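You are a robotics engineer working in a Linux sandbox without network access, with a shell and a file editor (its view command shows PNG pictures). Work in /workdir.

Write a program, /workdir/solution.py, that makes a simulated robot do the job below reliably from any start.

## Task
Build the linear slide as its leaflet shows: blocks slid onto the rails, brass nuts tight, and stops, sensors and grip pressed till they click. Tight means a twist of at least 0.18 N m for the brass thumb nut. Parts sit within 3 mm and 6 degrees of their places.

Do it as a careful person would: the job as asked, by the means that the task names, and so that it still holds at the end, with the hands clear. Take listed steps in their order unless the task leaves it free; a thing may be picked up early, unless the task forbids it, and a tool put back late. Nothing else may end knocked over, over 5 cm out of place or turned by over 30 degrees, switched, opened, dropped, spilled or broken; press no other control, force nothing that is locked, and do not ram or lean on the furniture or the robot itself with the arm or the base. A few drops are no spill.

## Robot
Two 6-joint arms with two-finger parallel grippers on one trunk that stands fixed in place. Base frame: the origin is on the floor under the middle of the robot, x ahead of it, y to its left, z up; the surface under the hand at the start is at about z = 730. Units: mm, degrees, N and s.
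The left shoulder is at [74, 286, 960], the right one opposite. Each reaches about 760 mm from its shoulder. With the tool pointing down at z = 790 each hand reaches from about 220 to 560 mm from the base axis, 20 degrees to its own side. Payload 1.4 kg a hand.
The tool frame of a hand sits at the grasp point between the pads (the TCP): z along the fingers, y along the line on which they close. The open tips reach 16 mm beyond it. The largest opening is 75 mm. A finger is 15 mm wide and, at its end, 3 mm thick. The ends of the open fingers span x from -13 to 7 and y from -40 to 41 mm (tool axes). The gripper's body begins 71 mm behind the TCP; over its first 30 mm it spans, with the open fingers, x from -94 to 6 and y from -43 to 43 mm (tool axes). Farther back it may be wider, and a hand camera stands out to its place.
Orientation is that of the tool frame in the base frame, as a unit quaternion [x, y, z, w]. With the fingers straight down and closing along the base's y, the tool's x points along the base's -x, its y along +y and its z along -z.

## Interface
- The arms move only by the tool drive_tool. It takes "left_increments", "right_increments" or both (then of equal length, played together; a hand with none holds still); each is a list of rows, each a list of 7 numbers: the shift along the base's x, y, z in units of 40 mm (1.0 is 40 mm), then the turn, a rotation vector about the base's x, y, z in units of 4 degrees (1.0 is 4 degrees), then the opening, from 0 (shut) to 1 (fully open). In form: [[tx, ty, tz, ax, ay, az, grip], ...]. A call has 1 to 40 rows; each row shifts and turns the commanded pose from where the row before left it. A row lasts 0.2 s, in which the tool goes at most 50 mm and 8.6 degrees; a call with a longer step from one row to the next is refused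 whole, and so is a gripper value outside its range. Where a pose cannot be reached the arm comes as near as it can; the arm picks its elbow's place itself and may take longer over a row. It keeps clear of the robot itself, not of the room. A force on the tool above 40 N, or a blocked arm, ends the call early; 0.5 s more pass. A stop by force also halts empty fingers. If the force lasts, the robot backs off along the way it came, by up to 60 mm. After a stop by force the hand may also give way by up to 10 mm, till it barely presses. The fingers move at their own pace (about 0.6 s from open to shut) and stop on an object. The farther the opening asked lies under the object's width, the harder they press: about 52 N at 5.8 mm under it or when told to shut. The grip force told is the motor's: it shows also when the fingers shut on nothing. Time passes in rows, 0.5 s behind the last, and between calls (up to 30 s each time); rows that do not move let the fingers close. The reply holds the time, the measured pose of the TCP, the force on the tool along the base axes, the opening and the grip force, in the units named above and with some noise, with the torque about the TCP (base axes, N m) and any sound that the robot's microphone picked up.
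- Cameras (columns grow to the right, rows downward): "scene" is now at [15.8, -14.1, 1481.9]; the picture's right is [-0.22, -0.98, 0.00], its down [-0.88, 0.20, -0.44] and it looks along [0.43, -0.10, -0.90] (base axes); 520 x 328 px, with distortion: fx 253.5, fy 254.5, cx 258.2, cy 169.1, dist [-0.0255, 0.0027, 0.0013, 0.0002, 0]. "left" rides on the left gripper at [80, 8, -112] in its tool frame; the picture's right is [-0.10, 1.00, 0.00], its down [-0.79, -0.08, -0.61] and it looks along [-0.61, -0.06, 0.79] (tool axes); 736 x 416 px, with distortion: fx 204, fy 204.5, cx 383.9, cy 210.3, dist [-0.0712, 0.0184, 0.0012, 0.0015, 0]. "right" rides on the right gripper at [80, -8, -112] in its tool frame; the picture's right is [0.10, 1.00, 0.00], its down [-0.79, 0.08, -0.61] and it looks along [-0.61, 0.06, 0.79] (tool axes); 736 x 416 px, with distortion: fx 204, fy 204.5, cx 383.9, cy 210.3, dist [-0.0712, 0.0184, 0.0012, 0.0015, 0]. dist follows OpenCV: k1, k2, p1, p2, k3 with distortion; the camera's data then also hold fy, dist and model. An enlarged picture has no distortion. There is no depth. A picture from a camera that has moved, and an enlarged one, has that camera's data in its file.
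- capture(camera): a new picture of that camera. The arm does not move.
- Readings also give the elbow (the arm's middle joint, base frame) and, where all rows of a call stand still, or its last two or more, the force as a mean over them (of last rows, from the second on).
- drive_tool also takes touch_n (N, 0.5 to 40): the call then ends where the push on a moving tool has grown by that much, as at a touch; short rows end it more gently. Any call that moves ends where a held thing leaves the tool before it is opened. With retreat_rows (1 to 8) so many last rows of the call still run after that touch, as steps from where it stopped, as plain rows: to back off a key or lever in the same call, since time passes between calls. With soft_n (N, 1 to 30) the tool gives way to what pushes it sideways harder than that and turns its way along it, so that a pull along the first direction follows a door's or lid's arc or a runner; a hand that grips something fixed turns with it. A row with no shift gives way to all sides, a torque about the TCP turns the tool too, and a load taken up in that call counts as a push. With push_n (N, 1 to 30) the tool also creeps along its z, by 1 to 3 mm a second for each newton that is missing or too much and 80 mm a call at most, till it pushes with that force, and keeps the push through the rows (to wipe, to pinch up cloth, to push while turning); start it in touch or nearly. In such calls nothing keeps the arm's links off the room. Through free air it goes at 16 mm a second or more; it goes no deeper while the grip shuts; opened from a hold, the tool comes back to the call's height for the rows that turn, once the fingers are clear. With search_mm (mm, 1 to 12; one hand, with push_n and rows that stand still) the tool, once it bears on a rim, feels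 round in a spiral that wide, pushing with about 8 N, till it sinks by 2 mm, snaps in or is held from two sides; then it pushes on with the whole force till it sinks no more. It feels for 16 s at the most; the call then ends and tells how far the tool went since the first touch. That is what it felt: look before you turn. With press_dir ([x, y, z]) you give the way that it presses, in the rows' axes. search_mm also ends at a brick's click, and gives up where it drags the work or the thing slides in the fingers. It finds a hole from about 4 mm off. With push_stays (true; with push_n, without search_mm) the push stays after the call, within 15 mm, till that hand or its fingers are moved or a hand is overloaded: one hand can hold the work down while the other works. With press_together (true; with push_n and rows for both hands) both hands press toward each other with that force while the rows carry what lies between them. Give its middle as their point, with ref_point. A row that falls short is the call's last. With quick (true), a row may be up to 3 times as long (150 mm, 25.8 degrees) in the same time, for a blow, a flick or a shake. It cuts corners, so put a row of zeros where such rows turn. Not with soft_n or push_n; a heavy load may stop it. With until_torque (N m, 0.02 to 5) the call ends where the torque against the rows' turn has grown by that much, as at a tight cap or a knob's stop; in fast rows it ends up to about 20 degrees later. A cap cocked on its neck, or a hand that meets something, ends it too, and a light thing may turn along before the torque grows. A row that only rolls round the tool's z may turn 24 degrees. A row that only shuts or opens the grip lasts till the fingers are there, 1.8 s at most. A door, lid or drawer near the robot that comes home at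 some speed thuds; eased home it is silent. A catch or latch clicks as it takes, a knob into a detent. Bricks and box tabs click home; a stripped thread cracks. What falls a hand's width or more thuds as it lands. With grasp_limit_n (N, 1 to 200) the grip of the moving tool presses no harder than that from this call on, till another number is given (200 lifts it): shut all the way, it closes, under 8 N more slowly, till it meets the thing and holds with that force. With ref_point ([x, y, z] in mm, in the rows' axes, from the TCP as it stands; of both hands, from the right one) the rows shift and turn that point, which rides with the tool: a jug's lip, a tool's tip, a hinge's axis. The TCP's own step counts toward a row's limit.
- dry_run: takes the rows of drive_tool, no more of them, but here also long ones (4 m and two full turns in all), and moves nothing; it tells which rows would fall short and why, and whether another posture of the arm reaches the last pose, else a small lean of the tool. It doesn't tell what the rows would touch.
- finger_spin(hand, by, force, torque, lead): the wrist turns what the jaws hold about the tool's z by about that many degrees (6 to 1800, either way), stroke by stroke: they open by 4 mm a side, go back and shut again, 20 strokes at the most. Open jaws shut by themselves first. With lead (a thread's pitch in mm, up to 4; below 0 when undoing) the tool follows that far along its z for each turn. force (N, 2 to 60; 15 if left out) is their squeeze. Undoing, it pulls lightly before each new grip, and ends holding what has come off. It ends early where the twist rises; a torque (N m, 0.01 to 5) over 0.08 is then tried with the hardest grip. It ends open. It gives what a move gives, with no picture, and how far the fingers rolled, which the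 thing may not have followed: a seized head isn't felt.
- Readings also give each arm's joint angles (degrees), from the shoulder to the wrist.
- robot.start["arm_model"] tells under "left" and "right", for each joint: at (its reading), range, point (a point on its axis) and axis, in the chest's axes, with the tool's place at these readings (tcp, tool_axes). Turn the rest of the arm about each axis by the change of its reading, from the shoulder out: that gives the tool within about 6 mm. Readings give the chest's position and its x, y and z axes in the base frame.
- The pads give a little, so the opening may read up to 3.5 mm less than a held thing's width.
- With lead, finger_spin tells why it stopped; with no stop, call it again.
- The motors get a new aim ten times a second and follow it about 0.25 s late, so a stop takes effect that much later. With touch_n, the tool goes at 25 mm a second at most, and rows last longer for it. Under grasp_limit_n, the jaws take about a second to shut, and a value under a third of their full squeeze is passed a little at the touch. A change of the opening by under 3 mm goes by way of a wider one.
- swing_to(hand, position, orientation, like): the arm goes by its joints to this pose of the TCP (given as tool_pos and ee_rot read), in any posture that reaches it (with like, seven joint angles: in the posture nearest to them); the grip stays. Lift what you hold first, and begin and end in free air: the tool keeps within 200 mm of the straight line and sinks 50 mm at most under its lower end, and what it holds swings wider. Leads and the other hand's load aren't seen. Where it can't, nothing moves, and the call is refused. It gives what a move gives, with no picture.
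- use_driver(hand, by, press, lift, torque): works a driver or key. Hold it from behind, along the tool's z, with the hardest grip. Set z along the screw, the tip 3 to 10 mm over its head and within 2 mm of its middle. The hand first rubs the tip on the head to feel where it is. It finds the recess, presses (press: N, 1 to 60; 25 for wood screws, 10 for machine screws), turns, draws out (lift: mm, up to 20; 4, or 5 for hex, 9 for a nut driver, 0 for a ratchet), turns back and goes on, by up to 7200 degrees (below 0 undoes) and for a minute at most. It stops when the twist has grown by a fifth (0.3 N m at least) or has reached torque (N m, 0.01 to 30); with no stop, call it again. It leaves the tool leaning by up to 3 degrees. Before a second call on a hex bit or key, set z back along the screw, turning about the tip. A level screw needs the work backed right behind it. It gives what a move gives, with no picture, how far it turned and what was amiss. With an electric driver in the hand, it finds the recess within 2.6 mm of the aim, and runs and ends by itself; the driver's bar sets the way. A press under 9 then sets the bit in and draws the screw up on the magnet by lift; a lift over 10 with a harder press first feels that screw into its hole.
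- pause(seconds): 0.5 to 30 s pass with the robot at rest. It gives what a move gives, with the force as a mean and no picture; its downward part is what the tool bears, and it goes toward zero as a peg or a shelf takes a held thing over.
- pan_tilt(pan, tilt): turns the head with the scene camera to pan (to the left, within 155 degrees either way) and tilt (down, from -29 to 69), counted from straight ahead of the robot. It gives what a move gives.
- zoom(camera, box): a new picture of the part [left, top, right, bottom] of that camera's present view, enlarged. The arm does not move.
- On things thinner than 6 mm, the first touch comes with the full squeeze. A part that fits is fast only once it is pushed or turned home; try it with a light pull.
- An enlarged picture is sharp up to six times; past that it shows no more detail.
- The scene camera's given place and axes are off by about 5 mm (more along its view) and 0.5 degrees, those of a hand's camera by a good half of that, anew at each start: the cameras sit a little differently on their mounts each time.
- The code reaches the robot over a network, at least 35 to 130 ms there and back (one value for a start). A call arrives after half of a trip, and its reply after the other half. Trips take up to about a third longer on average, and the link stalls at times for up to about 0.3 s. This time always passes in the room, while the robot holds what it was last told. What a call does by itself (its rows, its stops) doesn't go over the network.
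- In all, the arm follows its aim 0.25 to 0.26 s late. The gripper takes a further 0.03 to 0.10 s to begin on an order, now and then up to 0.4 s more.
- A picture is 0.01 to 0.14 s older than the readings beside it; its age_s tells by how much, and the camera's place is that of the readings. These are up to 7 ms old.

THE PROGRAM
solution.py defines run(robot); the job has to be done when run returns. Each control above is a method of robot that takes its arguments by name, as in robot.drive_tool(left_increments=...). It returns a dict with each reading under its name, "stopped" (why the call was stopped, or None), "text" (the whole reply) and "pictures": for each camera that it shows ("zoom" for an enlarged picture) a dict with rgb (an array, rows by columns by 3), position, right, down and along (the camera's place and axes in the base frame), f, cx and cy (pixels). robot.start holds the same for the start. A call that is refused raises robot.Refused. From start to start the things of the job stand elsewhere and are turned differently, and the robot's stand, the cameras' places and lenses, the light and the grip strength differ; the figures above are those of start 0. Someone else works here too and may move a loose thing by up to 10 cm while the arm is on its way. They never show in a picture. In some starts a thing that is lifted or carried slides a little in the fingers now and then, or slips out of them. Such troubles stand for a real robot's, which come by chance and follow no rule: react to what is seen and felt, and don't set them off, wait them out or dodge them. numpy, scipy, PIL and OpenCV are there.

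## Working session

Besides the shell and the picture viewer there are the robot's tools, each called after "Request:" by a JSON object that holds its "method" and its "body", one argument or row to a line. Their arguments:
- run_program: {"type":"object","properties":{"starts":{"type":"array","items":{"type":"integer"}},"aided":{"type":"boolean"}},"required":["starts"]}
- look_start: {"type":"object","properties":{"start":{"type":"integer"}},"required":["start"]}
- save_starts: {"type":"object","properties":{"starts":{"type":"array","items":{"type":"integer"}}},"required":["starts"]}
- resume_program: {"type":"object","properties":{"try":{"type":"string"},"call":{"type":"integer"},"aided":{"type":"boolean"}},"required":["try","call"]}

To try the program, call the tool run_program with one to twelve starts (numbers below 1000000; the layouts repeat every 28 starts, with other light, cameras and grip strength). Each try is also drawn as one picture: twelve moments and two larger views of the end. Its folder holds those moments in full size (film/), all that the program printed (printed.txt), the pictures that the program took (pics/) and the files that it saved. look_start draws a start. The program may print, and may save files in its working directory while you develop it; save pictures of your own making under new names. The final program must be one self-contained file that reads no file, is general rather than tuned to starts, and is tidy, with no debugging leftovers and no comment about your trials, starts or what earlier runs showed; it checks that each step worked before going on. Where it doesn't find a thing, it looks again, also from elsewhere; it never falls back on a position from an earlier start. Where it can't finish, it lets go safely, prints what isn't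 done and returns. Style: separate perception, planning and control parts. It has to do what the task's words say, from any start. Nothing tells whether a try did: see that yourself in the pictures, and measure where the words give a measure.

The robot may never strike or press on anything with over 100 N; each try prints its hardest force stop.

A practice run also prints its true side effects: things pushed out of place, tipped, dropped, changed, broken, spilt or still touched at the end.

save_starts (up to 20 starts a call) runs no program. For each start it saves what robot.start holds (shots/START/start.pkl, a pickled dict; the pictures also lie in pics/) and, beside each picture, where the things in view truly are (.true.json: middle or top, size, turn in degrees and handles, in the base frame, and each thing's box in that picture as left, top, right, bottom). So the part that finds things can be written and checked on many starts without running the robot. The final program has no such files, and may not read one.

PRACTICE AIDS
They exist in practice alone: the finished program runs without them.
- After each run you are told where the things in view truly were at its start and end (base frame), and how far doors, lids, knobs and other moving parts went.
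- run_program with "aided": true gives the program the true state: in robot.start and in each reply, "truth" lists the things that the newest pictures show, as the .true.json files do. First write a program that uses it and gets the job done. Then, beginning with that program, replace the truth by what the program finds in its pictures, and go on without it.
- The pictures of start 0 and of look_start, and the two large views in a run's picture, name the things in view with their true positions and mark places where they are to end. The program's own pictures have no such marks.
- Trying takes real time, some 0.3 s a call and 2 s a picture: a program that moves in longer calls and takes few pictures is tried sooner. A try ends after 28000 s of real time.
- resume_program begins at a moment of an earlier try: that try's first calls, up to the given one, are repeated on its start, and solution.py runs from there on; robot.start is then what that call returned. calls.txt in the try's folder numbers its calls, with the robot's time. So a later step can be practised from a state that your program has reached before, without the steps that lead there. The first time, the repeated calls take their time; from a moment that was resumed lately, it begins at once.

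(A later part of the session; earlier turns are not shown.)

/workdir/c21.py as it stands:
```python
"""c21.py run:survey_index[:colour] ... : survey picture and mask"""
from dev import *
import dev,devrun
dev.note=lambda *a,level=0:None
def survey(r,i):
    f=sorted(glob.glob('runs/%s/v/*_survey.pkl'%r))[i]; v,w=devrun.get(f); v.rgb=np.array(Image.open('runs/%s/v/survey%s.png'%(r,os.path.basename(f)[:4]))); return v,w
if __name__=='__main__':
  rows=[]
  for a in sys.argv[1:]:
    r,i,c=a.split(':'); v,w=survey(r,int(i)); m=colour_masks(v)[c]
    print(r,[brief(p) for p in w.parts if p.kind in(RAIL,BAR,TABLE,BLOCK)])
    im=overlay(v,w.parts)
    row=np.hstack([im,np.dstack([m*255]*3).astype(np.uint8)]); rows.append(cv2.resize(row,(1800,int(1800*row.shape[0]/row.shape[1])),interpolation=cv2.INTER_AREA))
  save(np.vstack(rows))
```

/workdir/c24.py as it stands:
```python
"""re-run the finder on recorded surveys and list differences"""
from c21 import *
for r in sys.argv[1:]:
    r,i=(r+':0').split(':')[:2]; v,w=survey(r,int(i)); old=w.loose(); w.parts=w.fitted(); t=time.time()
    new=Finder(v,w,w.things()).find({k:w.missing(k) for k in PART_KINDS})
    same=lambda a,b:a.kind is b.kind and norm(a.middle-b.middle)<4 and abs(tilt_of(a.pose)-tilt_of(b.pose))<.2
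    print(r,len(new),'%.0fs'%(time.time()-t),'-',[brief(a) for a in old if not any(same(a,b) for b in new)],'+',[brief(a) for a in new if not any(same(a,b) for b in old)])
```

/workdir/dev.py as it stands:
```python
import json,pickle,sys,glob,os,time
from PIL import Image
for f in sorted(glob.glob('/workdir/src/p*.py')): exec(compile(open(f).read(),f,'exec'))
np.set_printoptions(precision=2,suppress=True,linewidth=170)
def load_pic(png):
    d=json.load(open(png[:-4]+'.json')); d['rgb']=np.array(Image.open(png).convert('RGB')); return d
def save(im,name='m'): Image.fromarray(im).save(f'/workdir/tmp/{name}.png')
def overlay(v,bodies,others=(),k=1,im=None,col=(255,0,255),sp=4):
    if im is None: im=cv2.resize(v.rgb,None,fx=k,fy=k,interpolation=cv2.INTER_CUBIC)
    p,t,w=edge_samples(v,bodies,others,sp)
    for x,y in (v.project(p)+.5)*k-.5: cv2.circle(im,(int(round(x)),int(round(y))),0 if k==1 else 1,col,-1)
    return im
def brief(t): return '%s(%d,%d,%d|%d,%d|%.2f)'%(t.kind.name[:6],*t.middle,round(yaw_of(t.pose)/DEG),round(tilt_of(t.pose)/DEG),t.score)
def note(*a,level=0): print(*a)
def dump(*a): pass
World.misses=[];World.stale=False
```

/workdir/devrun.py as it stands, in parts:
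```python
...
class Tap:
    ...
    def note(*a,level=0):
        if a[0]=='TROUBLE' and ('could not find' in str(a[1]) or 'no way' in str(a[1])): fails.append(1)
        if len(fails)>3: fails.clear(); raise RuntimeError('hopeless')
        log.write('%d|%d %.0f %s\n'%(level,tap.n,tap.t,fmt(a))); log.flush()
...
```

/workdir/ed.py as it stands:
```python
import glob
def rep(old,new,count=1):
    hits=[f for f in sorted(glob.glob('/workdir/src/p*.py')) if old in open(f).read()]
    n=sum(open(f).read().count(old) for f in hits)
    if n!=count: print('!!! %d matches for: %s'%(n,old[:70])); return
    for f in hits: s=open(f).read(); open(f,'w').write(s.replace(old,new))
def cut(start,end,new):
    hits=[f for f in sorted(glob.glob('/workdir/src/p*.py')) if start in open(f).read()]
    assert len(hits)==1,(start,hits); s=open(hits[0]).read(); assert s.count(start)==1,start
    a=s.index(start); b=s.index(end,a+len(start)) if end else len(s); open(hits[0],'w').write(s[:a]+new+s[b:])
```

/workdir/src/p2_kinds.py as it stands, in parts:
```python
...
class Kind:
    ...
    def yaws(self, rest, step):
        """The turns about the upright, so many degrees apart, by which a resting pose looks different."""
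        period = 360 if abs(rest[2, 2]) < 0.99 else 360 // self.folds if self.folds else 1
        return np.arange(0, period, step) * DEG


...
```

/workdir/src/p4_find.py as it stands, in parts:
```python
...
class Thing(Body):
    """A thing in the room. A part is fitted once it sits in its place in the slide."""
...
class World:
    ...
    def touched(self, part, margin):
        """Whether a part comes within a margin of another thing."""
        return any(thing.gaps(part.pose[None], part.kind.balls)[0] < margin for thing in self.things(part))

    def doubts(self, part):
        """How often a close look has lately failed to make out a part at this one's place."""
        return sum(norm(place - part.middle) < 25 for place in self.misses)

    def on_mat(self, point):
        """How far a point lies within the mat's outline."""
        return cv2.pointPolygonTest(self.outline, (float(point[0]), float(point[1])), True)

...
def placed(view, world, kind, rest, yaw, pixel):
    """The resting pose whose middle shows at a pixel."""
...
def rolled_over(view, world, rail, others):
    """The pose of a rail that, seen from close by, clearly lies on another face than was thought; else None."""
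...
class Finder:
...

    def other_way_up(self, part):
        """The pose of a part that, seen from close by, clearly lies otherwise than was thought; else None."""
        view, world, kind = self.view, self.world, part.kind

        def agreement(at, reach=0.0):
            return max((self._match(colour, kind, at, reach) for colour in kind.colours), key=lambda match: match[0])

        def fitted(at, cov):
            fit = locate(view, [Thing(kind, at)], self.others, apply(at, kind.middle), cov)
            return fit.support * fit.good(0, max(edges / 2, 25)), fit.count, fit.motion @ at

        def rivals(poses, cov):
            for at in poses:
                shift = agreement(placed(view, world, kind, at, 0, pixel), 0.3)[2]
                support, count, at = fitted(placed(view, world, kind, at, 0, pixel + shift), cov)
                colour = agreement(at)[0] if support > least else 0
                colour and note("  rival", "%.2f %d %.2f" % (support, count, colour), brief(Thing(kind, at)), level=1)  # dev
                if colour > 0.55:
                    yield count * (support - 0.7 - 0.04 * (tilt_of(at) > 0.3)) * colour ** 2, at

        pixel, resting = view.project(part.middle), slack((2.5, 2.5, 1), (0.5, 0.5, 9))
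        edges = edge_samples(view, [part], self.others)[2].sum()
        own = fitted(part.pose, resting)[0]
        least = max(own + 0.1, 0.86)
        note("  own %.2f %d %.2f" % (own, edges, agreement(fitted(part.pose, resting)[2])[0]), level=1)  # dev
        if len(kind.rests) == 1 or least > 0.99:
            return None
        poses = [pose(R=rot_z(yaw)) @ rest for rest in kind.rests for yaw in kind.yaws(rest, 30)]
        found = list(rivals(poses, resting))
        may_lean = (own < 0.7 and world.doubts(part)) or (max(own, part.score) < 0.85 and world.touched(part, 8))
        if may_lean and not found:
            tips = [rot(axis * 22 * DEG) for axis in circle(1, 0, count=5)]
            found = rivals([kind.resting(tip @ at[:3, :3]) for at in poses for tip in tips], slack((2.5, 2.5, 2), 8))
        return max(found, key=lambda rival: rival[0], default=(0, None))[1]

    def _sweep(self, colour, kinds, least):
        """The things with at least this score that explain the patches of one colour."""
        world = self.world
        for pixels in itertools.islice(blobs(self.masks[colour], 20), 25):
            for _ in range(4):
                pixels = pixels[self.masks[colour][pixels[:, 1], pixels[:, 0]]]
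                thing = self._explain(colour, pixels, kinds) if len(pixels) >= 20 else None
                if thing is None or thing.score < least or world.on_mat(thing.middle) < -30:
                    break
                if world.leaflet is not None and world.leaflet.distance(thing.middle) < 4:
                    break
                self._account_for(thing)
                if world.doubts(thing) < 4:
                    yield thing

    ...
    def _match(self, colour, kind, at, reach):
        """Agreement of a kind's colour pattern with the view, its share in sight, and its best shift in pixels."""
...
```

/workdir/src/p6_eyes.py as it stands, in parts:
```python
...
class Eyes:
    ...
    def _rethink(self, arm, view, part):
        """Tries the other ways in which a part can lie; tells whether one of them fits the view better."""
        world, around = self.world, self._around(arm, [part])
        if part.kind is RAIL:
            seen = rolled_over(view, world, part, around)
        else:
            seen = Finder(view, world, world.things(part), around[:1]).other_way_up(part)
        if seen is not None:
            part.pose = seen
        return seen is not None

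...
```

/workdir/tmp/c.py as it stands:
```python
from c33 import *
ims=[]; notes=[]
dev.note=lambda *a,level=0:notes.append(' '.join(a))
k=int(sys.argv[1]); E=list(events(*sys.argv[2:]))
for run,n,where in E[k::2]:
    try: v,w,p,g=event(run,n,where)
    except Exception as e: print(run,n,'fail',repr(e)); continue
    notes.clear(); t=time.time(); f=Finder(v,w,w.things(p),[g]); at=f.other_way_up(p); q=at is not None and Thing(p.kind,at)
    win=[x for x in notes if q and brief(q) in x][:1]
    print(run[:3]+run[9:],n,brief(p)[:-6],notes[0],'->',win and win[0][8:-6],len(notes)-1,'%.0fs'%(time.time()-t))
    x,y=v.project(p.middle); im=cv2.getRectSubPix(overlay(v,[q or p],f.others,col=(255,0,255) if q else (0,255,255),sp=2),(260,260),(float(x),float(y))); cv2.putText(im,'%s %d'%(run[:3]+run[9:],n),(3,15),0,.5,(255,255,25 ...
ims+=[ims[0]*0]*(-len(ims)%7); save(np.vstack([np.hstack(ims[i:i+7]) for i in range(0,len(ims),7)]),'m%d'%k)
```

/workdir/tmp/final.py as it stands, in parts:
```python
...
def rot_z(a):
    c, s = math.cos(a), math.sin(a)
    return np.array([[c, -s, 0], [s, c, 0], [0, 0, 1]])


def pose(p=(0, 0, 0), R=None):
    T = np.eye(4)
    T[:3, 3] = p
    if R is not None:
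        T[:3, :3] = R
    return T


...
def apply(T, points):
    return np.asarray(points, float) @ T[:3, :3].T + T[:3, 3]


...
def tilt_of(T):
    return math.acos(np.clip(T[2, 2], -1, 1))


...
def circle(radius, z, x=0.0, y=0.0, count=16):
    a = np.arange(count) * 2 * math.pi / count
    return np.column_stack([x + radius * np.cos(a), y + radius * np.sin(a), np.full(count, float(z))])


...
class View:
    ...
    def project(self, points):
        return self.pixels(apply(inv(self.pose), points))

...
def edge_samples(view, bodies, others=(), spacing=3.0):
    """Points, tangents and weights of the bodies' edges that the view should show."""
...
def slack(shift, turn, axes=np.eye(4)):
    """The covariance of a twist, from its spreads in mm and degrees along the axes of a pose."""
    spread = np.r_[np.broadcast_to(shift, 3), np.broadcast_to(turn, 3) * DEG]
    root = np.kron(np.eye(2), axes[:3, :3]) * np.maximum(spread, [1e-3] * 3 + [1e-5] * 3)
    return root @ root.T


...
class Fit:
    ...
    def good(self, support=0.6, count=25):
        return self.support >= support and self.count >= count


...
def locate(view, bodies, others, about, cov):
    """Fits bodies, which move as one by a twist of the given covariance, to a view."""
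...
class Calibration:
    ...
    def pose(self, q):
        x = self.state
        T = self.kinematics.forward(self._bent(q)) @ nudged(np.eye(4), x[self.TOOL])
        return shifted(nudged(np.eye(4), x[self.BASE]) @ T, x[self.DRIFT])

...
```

View /workdir/tmp/m0.png

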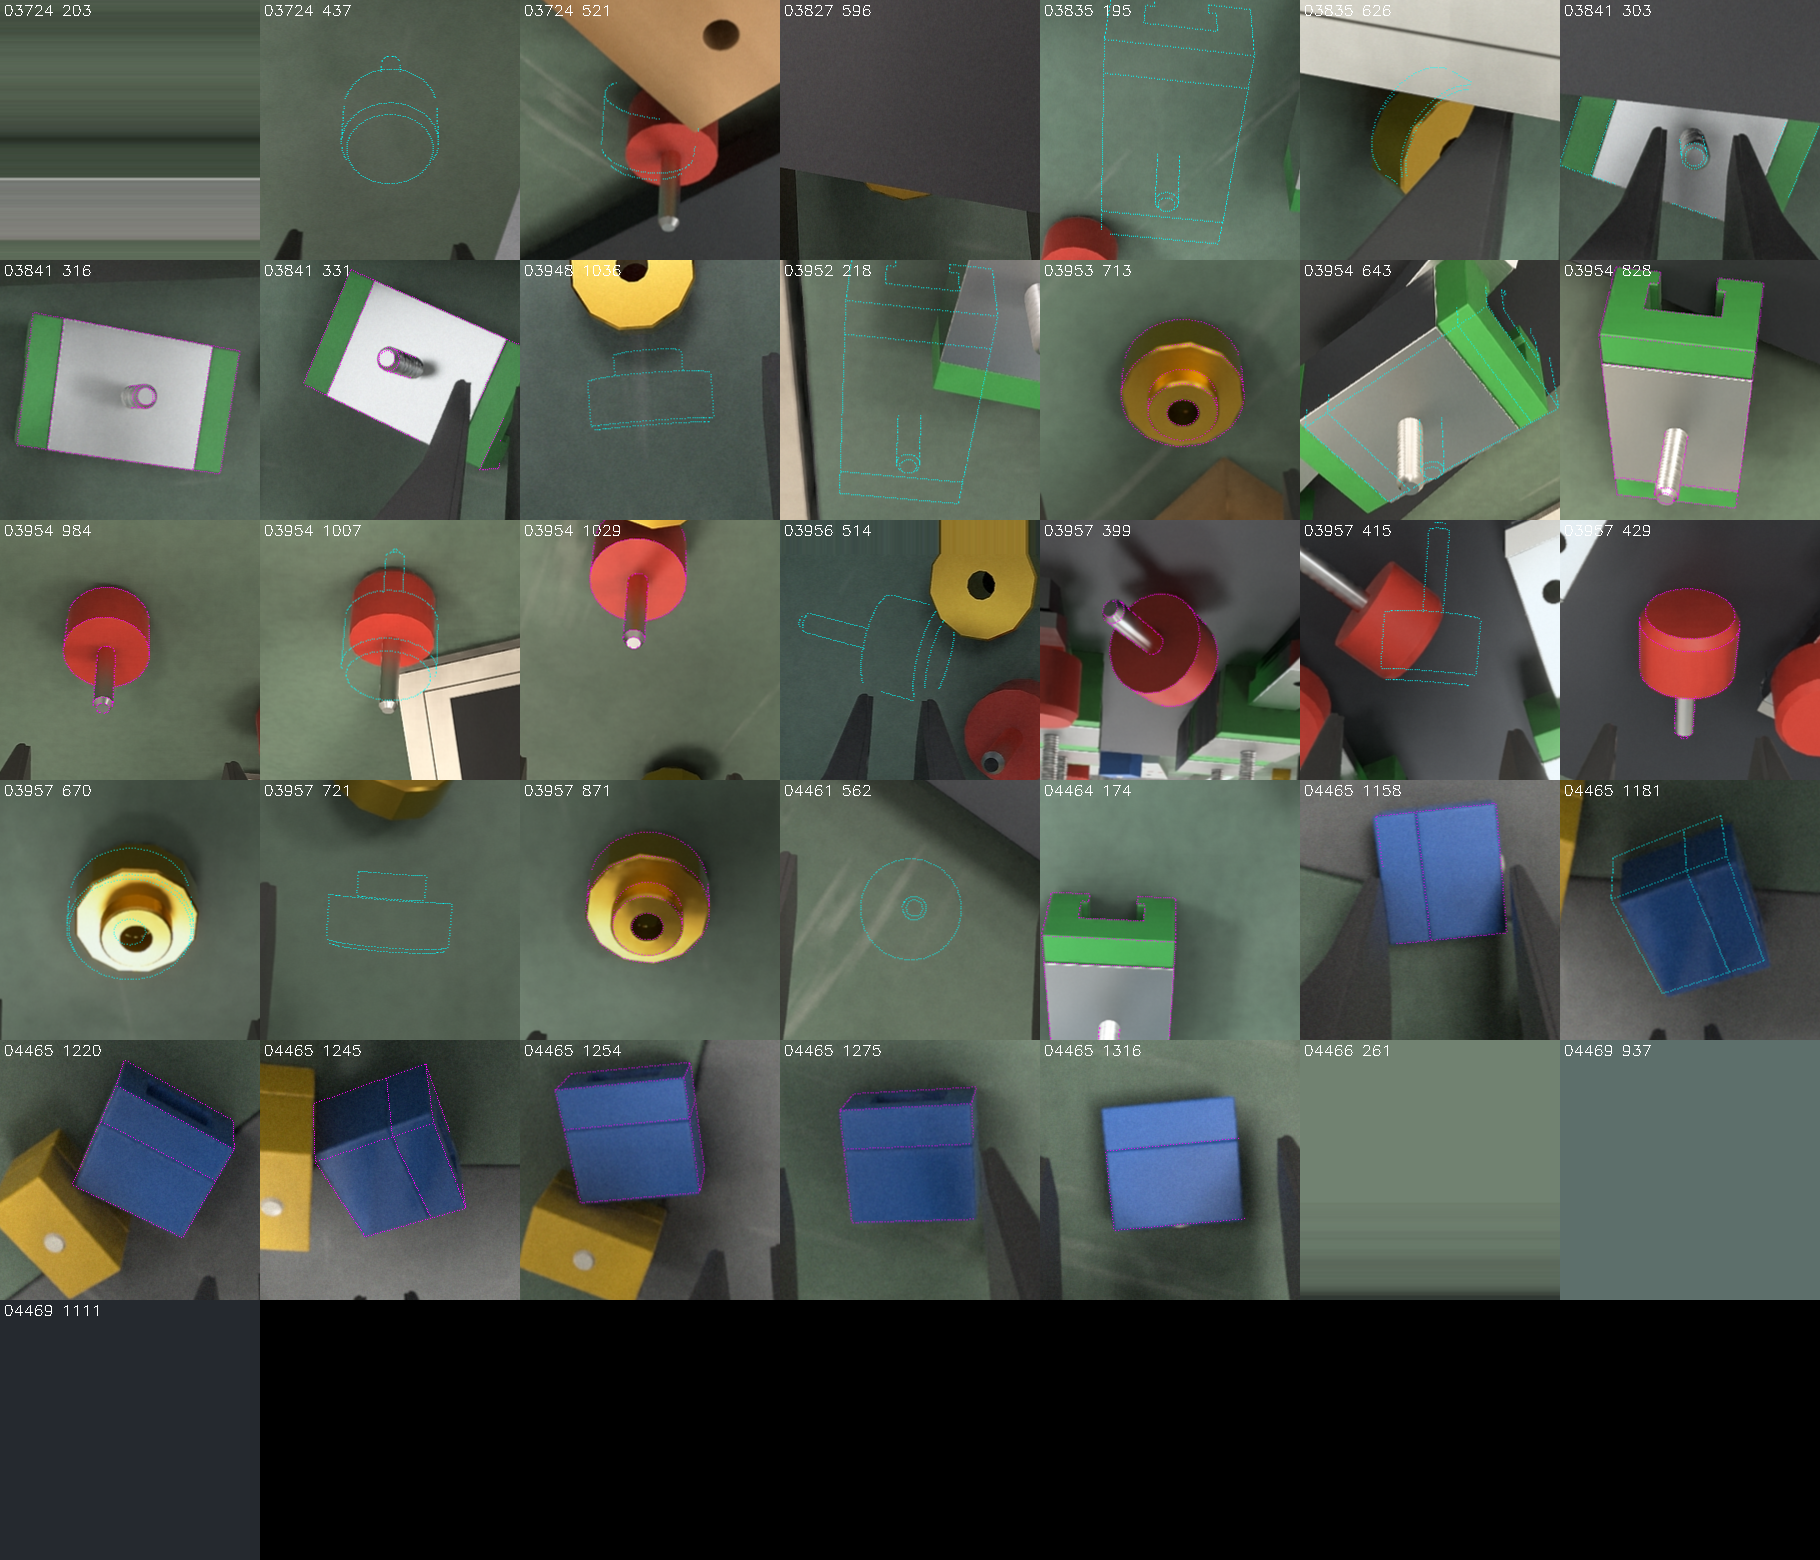

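```bash
cd /workdir && cat > tmp/e.py <<'E'
from ed import *
cut('    def other_way_up(self, part):','    def _sweep(self','''    def other_way_up(self, part):
        """The pose of a part that, seen from close by, clearly lies otherwise than was thought; else None."""
        view, world, kind = self.view, self.world, part.kind

        def match(at, reach):
            return max((self._match(colour, kind, at, reach) for colour in kind.colours), key=lambda m: m[0])

        def fitted(at, cov):
            """The support of a pose after fitting, the weight of the evidence for it, and that pose."""
            fit = locate(view, [Thing(kind, at)], self.others, apply(at, kind.middle), cov)
            support, at = fit.support * fit.good(0, max(edges / 2, 25)), fit.motion @ at
            agreement = max(match(at, 0)[0], 0) if support > 0.7 else 0
            support > 0.86 and note("  rival", "%.2f %d %.2f" % (support, fit.count, agreement), brief(Thing(kind, at)), level=2)  # dev
            return support, fit.count * (support - 0.7 - 0.04 * (tilt_of(at) > 0.3)) * agreement ** 2, at

        def best_of(poses, cov):
            shifts = [match(placed(view, world, kind, at, 0, pixel), 0.3)[2] for at in poses]
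            fits = [fitted(placed(view, world, kind, at, 0, pixel + shift), cov) for at, shift in zip(poses, shifts)]
            rivals = [fit[1:] for fit in fits if fit[0] > max(own + 0.06, 0.86)]
            return max([(max(evidence, 2), None), *rivals], key=lambda rival: rival[0])[1]

        pixel, resting = view.project(part.middle), slack((2.5, 2.5, 1), (0.5, 0.5, 9))
        edges = edge_samples(view, [part], self.others)[2].sum()
        own, evidence, _ = fitted(part.pose, resting)
        note("  own %.2f %d" % (own, edges), level=1)  # dev
        if own > 0.89:
            return None
        poses = [pose(R=rot_z(yaw)) @ rest for rest in kind.rests for yaw in kind.yaws(rest, 30)]
        found = best_of(poses, resting)
        may_lean = (own < 0.7 and world.doubts(part)) or (max(own, part.score) < 0.85 and world.touched(part, 8))
        if found is None and may_lean:
            tips = [rot(axis * 22 * DEG) for axis in circle(1, 0, count=5)]
            return best_of([kind.resting(tip @ at[:3, :3]) for at in poses for tip in tips], slack((2.5, 2.5, 2), 8))
        return found

''')
rep('''        if part.kind is RAIL:
            seen = rolled_over(view, world, part, around)
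        else:
            seen =''','''        seen = None
        if part.kind is RAIL:
            seen = rolled_over(view, world, part, around)
        elif len(part.kind.rests) > 1:
            seen =''')
E
./P tmp/e.py; sed -i "s/,notes\[0\],'->'/,[x for x in notes if 'own' in x],'->'/" tmp/c.py; (./P tmp/c.py 0 044 039 038 037_start24 > tmp/o0 2>&1 & ./P tmp/c.py 1 044 039 038 037_start24 > tmp/o1 2>&1; wait); grep '03957 670\|04465\|1007\|03724 521' tmp/o0 | cut -c1-130; echo; grep -v "own 0.[0-2]" tmp/o1 | cut -c1-130;  (./P c24.py 044_start{59,60,61,62,63,64} 038_start40 037_start27 > tmp/o0 2>&1 & ./P c24.py 044_start{65,66,67,68,69,70} 037_start28 039_start51 > tmp/o1 2>&1; wait); cat tmp/o0 tmp/o1
```

```text
03724 521 stop(422,-117,744|42,66 ['  own 0.49 77'] -> 0.91 74 0.42 stop(423,-107,737|-179,179 1 4s
03954 1007 stop(567,-219,760|0,0 ['  own 0.34 146'] -> [] 0 1s
03957 670 nut(252,-79,737|0,0 ['  own 0.76 197'] -> 0.96 220 0.50 nut(251,-77,737|180,180 1 1s
04465 1158 blue s(223,389,742|-70,0 ['  own 0.69 177'] -> 0.87 100 0.97 blue s(224,398,738|111,90 5 1s
04465 1181 blue s(227,389,738|116,90 ['  own 0.83 152'] -> [] 0 1s
04465 1220 blue s(247,376,744|134,90 ['  own 0.56 134'] -> 0.95 147 1.00 blue s(241,377,739|113,90 2 2s
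04465 1245 blue s(243,379,740|-67,89 ['  own 0.74 208'] -> 0.86 176 0.97 blue s(242,376,740|112,90 1 10s
04465 1254 blue s(245,384,746|114,29 ['  own 0.48 192'] -> 0.99 176 0.98 blue s(241,378,738|113,90 1 1s
04465 1275 blue s(253,330,741|-67,92 ['  own 0.77 172'] -> 0.99 145 0.97 blue s(250,330,739|113,90 2 1s
04465 1316 blue s(304,328,738|-72,90 ['  own 0.86 135'] -> [] 3 1s

03724 485 stop(415,-106,760|0,0 ['  own 0.43 139'] -> 0.97 94 0.90 stop(423,-108,737|-180,180 1 1s
03835 391 stop(291,-420,759|0,0 ['  own 0.35 135'] -> 0.98 146 0.84 stop(298,-434,738|-180,180 1 1s
03841 311 block(188,-365,741|-103,0 ['  own 0.93 116'] -> [] 1 0s
03841 326 block(188,-365,741|-103,0 ['  own 0.96 131'] -> [] 1 0s
03954 648 block(526,58,755|86,0 ['  own 0.50 323'] -> 0.91 374 0.95 block(518,62,767|85,0 5 13s
03954 845 block(491,-198,740|112,0 ['  own 0.57 416'] -> 0.98 402 0.96 block(486,-195,748|118,16 6 14s
03954 1034 stop(567,-219,760|0,0 ['  own 0.31 143'] -> 0.97 74 0.54 stop(583,-226,737|180,180 1 1s
03957 588 nut(252,-80,737|0,0 ['  own 0.80 193'] -> 0.93 217 0.78 nut(253,-81,737|-179,180 1 1s
03957 676 nut(304,-160,737|0,0 ['  own 0.76 192'] -> 0.96 206 0.79 nut(305,-161,737|180,180 1 1s
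03957 726 nut(444,-254,737|0,0 ['  own 0.40 196'] -> 0.86 205 0.97 nut(445,-253,739|-114,41 1 1s
04461 503 stop(399,-167,760|0,0 ['  own 0.34 129'] -> 0.96 84 0.66 stop(410,-172,738|-180,180 1 1s
04463 380 stop(287,-435,759|0,0 ['  own 0.42 136'] -> 0.99 143 0.86 stop(293,-447,739|-180,180 1 1s
04465 1175 blue s(230,398,745|-178,90 ['  own 0.54 154'] -> [] 0 2s
04465 1215 blue s(243,378,737|113,90 ['  own 0.79 149'] -> [] 0 1s
04465 1241 blue s(241,377,744|-66,91 ['  own 0.57 116'] -> 0.89 129 0.99 blue s(243,379,739|112,90 1 1s
04465 1250 blue s(243,379,737|-67,90 ['  own 0.63 42'] -> [] 2 6s
04465 1271 blue s(252,327,748|75,98 ['  own 0.43 117'] -> 0.88 187 1.00 blue s(253,330,742|112,92 4 8s
04465 1295 blue s(300,326,739|-72,89 ['  own 0.80 134'] -> 0.91 134 0.99 blue s(298,327,739|108,90 4 1s
044_start59 19 6s - [] + []
044_start60 19 10s - [] + []
044_start61 17 11s - [] + []
044_start62 19 6s - [] + []
044_start63 18 9s - [] + []
044_start64 17 8s - [] + []
038_start40 19 9s - [] + []
037_start27 18 11s - [] + []
044_start65 19 11s - [] + []
044_start66 17 7s - [] + []
044_start67 19 10s - [] + []
044_start68 19 7s - [] + []
044_start69 16 9s - [] + []
044_start70 19 11s - [] + []
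037_start28 16 10s - [] + []
039_start51 17 8s - [] + []
```

```bash
cd /workdir && cat > tmp/a.py <<'E'
from c21 import *
v,w=survey('044_start69',1); im=overlay(v,w.parts); 
cv2.polylines(im,[np.int32(v.project(np.c_[w.outline[:,0],np.full(len(w.outline),MAT_Z)]))],True,(255,255,0)); cv2.circle(im,tuple(np.int32(v.project(np.array([297.,-524,743])))),25,(255,0,0)); save(im); print(w.on_mat((297,-524)),w.outline[:,0].min(0),w.outline[:,0].max(0))
E
./P tmp/a.py; ./L 044_start69 730 760 'LEG|TROUBLE|closed|route|HEARD' | cut -c1-170; ls runs/044_start69/film | tail -3
```

```text
-63.87597601734089 [ 117.53 -461.89] [824.65 336.44]
734 1250 LEG nut(222,-421,737|0,0|0.94) right site cost 1.9 hold [0. 0. 11.5] y head 45 135 lean 0 -0 [369.25 -39.18 781.6]
750 1270 closed 24.20 25.50
753 1276 TROUBLE the nut slipped out of the fingers
09_1652s.png
10_1987s.png
11_2226s.png
```

View /workdir/tmp/m.png

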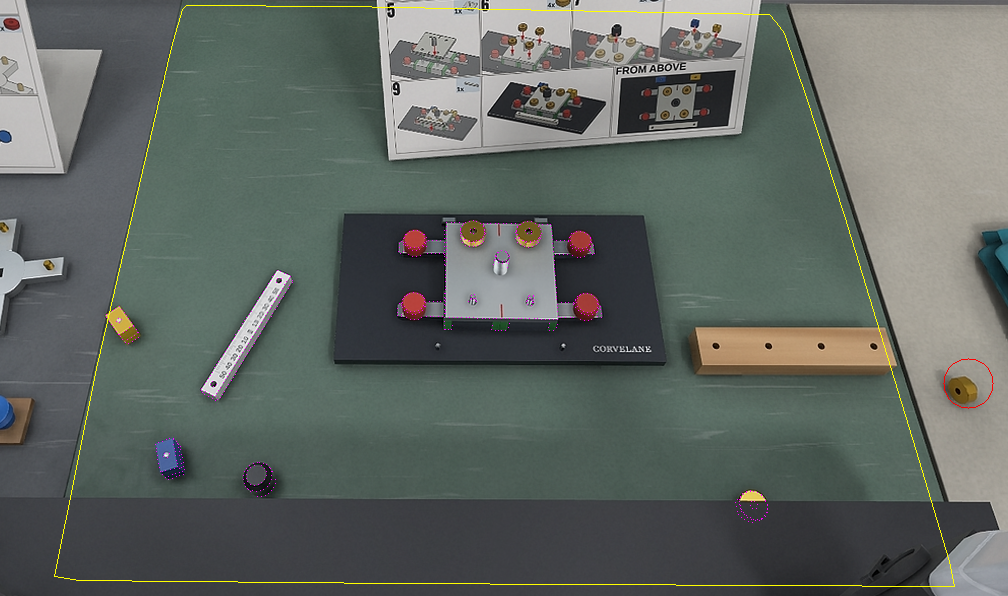

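```bash
cd /workdir && ls && cmp sol_dev.py solution.py && wc -l src/*.py && cat src/p0_head.py && cat build.py
```

```text
J
L
N
P
T
__pycache__
b10.py
build.py
c1.py
c10.py
c11.py
c12.py
c13.py
c14.py
c15.py
c16.py
c17.py
c18.py
c19.py
c2.py
c20.py
c21.py
c22.py
c23.py
c24.py
c25.py
c25b.py
c26.py
c27.py
c28.py
c29.py
c3.py
c30.py
c31.py
c32.py
c33.py
c4.py
c5.py
c6.py
c7.py
c8.py
c9.py
crop.py
dev.py
devrun.py
e1.py
e2.py
e3.py
e4.py
e5.py
ed.py
exp.py
fitdims.py
mos.py
old
pics
plot.py
runs
shots
show.py
sol_dev.py
sol_nut.py
sol_nut2.py
solution.py
src
start0
tmp
tracept.py
why.py
   205 src/p0_head.py
   133 src/p1_shapes.py
   231 src/p2_kinds.py
   262 src/p3_view.py
   490 src/p4_find.py
   358 src/p5_arm.py
   292 src/p6_eyes.py
   355 src/p7_plan.py
   398 src/p8_skills.py
   369 src/p9_job.py
  3093 total
"""Builds the linear slide of the leaflet with two soft arms.

Parts of this file: geometry and kinematics, part models, perception, planning, control, and the job.
Lengths are in mm. Poses are 4x4 matrices. Angles are in radians unless a name says otherwise.
"""
import contextlib
import functools
import itertools
import math

import cv2
import numpy as np
from scipy.linalg import eigh
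from scipy.spatial.transform import Rotation

cv2.setNumThreads(1)

DEG = math.pi / 180
HANDS = ("left", "right")
MAT_Z = 730.0
UP = np.array([0.0, 0.0, 1.0])


# ---------------------------------------------------------------------------------------------------
# Geometry and kinematics
# ---------------------------------------------------------------------------------------------------

def norm(v):
    return float(np.linalg.norm(v))


def unit(v):
    v = np.asarray(v, float)
    return v / (np.linalg.norm(v, axis=-1, keepdims=True) + 1e-12)


def wrap(angle, period=2 * math.pi):
    return (angle + period / 2) % period - period / 2


def rot(vector):
    return cv2.Rodrigues(np.asarray(vector, float).reshape(3, 1))[0]


def rotvec(R):
    return cv2.Rodrigues(np.ascontiguousarray(R[:3, :3]))[0].ravel()


def rot_x(a):
    c, s = math.cos(a), math.sin(a)
    return np.array([[1, 0, 0], [0, c, -s], [0, s, c]])


def rot_y(a):
    c, s = math.cos(a), math.sin(a)
    return np.array([[c, 0, s], [0, 1, 0], [-s, 0, c]])


def rot_z(a):
    c, s = math.cos(a), math.sin(a)
    return np.array([[c, -s, 0], [s, c, 0], [0, 0, 1]])


def pose(p=(0, 0, 0), R=None):
    T = np.eye(4)
    T[:3, 3] = p
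    if R is not None:
        T[:3, :3] = R
    return T


def flat_pose(x, y, z=0.0, yaw=0.0):
    return pose((x, y, z), rot_z(yaw))


def inv(T):
    return np.linalg.inv(T)


def apply(T, points):
    return np.asarray(points, float) @ T[:3, :3].T + T[:3, 3]


def apply_all(poses, points):
    return np.asarray(points, float) @ poses[:, :3, :3].transpose(0, 2, 1) + poses[:, None, :3, 3]


def shifted(T, by):
    return pose(by) @ T


def raised(T, by):
    return shifted(T, UP * by)


def turned(T, vector, about):
    """T turned by a rotation vector about a point."""
    R = rot(vector)
    return pose(about + R @ (T[:3, 3] - about), R @ T[:3, :3])


def nudged(T, twist):
    """T shifted by twist[:3] and turned about its own origin by twist[3:], both along the outer axes."""
    return pose(T[:3, 3] + twist[:3], rot(twist[3:]) @ T[:3, :3])


def twist_between(A, B):
    """The twist that nudges A into B."""
    return np.r_[B[:3, 3] - A[:3, 3], rotvec(B[:3, :3] @ A[:3, :3].T)]


def between(A, B, share):
    return nudged(A, share * twist_between(A, B))


def apart(A, B):
    return norm(A[:3, 3] - B[:3, 3])


def yaw_of(T):
    return math.atan2(T[1, 0], T[0, 0])


def tilt_of(T):
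    return math.acos(np.clip(T[2, 2], -1, 1))


def quat_matrix(q):
    return Rotation.from_quat(q).as_matrix()


def quaternion(T):
    return Rotation.from_matrix(T[:3, :3]).as_quat()


TOOL_DOWN = np.diag([-1.0, 1.0, -1.0])


def tool_rotation(heading, lean=0.0, roll=0.0):
    """Fingers down, facing the heading, with their tips swung ahead by lean and sideways by roll."""
    return rot_z(heading) @ rot_x(roll) @ rot_y(-lean) @ TOOL_DOWN


def heading_of(T):
    return math.atan2(-T[0, 1], T[1, 1])


class Kinematics:
    """One arm. Its joints: swing, shoulder, elbow, wrist pitch, wrist yaw and roll."""

    SHOULDER, UPPER, FORE, WRIST = 20.0, 264.0, (245.0, 60.0), 74.0
    TCP = np.array([-44.0, 0.0, -166.3])

    def __init__(self, hand):
        side = 1 if hand == "left" else -1
        self.base = np.array([60.0, 300.0 * side, 960.0])
        self.sign = np.array([-side, 1, 1, 1, side, side])
        ends = np.array([self.from_readings([-148, -88, 0, 2, -88, 2, -118]),
                         self.from_readings([173, 118, 0, 175, 88, 178, 118])])
        self.low, self.high = ends.min(0), ends.max(0)

    def from_readings(self, degrees):
        return (np.delete(np.asarray(degrees, float), 2) - [0, 0, 90, 90, 90, 0]) * self.sign * DEG

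    def chain(self, q):
        """The tool's pose, and a point and the direction of each joint's axis."""
        R0 = rot_z(q[0])
        shoulder = self.base + R0[:, 0] * self.SHOULDER
        elbow = shoulder + R0 @ rot_y(q[1])[:, 2] * self.UPPER
        wrist = elbow + R0 @ rot_y(q[1] + q[2]) @ [self.FORE[0], 0, self.FORE[1]]
        R3 = R0 @ rot_y(q[1] + q[2] + q[3])
        centre = wrist - R3[:, 2] * self.WRIST
        R5 = R3 @ rot_x(q[4]) @ rot_z(q[5])
        points = np.array([self.base, shoulder, elbow, wrist, centre, centre])
        axes = np.array([UP, R0[:, 1], R0[:, 1], R0[:, 1], R3[:, 0], R5[:, 2]])
        return pose(centre + R5 @ self.TCP, R5 @ TOOL_DOWN), points, axes

    def forward(self, q):
        return self.chain(q)[0]

    def jacobian(self, q, at=(0, 0, 0)):
        """The twist that each joint gives to a point of the tool."""
        T, points, axes = self.chain(q)
        return np.vstack([np.cross(axes, apply(T, at) - points).T, axes.T])

    def inverse(self, T):
        """Elbow-up joints for one or many poses, and the mm of stretch that the arm has left there."""
        R = T[..., :3, :3] @ TOOL_DOWN
        centre = T[..., :3, 3] - R @ self.TCP - self.base
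        swing = np.arctan2(centre[..., 1], centre[..., 0])
        c, s = np.cos(swing)[..., None], np.sin(swing)[..., None]
        ahead, aside = c * R[..., 0, :] + s * R[..., 1, :], c * R[..., 1, :] - s * R[..., 0, :]
        yaw = np.arcsin(np.clip(-aside[..., 2], -1, 1))
        pitch, roll = np.arctan2(ahead[..., 2], R[..., 2, 2]), np.arctan2(aside[..., 0], aside[..., 1])
        r = np.hypot(centre[..., 0], centre[..., 1]) - self.SHOULDER + self.WRIST * np.sin(pitch)
        z = centre[..., 2] + self.WRIST * np.cos(pitch)
        span, fore = np.hypot(r, z), math.hypot(*self.FORE)
        bend = np.arccos(np.clip((span ** 2 - self.UPPER ** 2 - fore ** 2) / (2 * self.UPPER * fore), -1, 0.985))
        shoulder = np.arctan2(r, z) - np.arctan2(fore * np.sin(bend), self.UPPER + fore * np.cos(bend))
        elbow = bend - math.atan2(*self.FORE)
        return np.stack([swing, shoulder, elbow, pitch - shoulder - elbow, yaw, roll], -1), self.UPPER + fore - span

    def room(self, q):
        """The least angle that a joint has left to an end of its range."""
        return np.minimum(q - self.low, self.high - q).min(-1)
import glob,sys
out=''.join(l for f in sorted(glob.glob('/workdir/src/p*.py')) for l in open(f) if not l.rstrip().endswith('# dev'))
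p=sys.argv[1] if len(sys.argv)>1 else '/workdir/tmp/final.py'
open(p,'w').write(out); compile(out,p,'exec')
print(p,len(out.splitlines()),'lines; too long:',[i+1 for i,l in enumerate(out.splitlines()) if len(l)>120])
```

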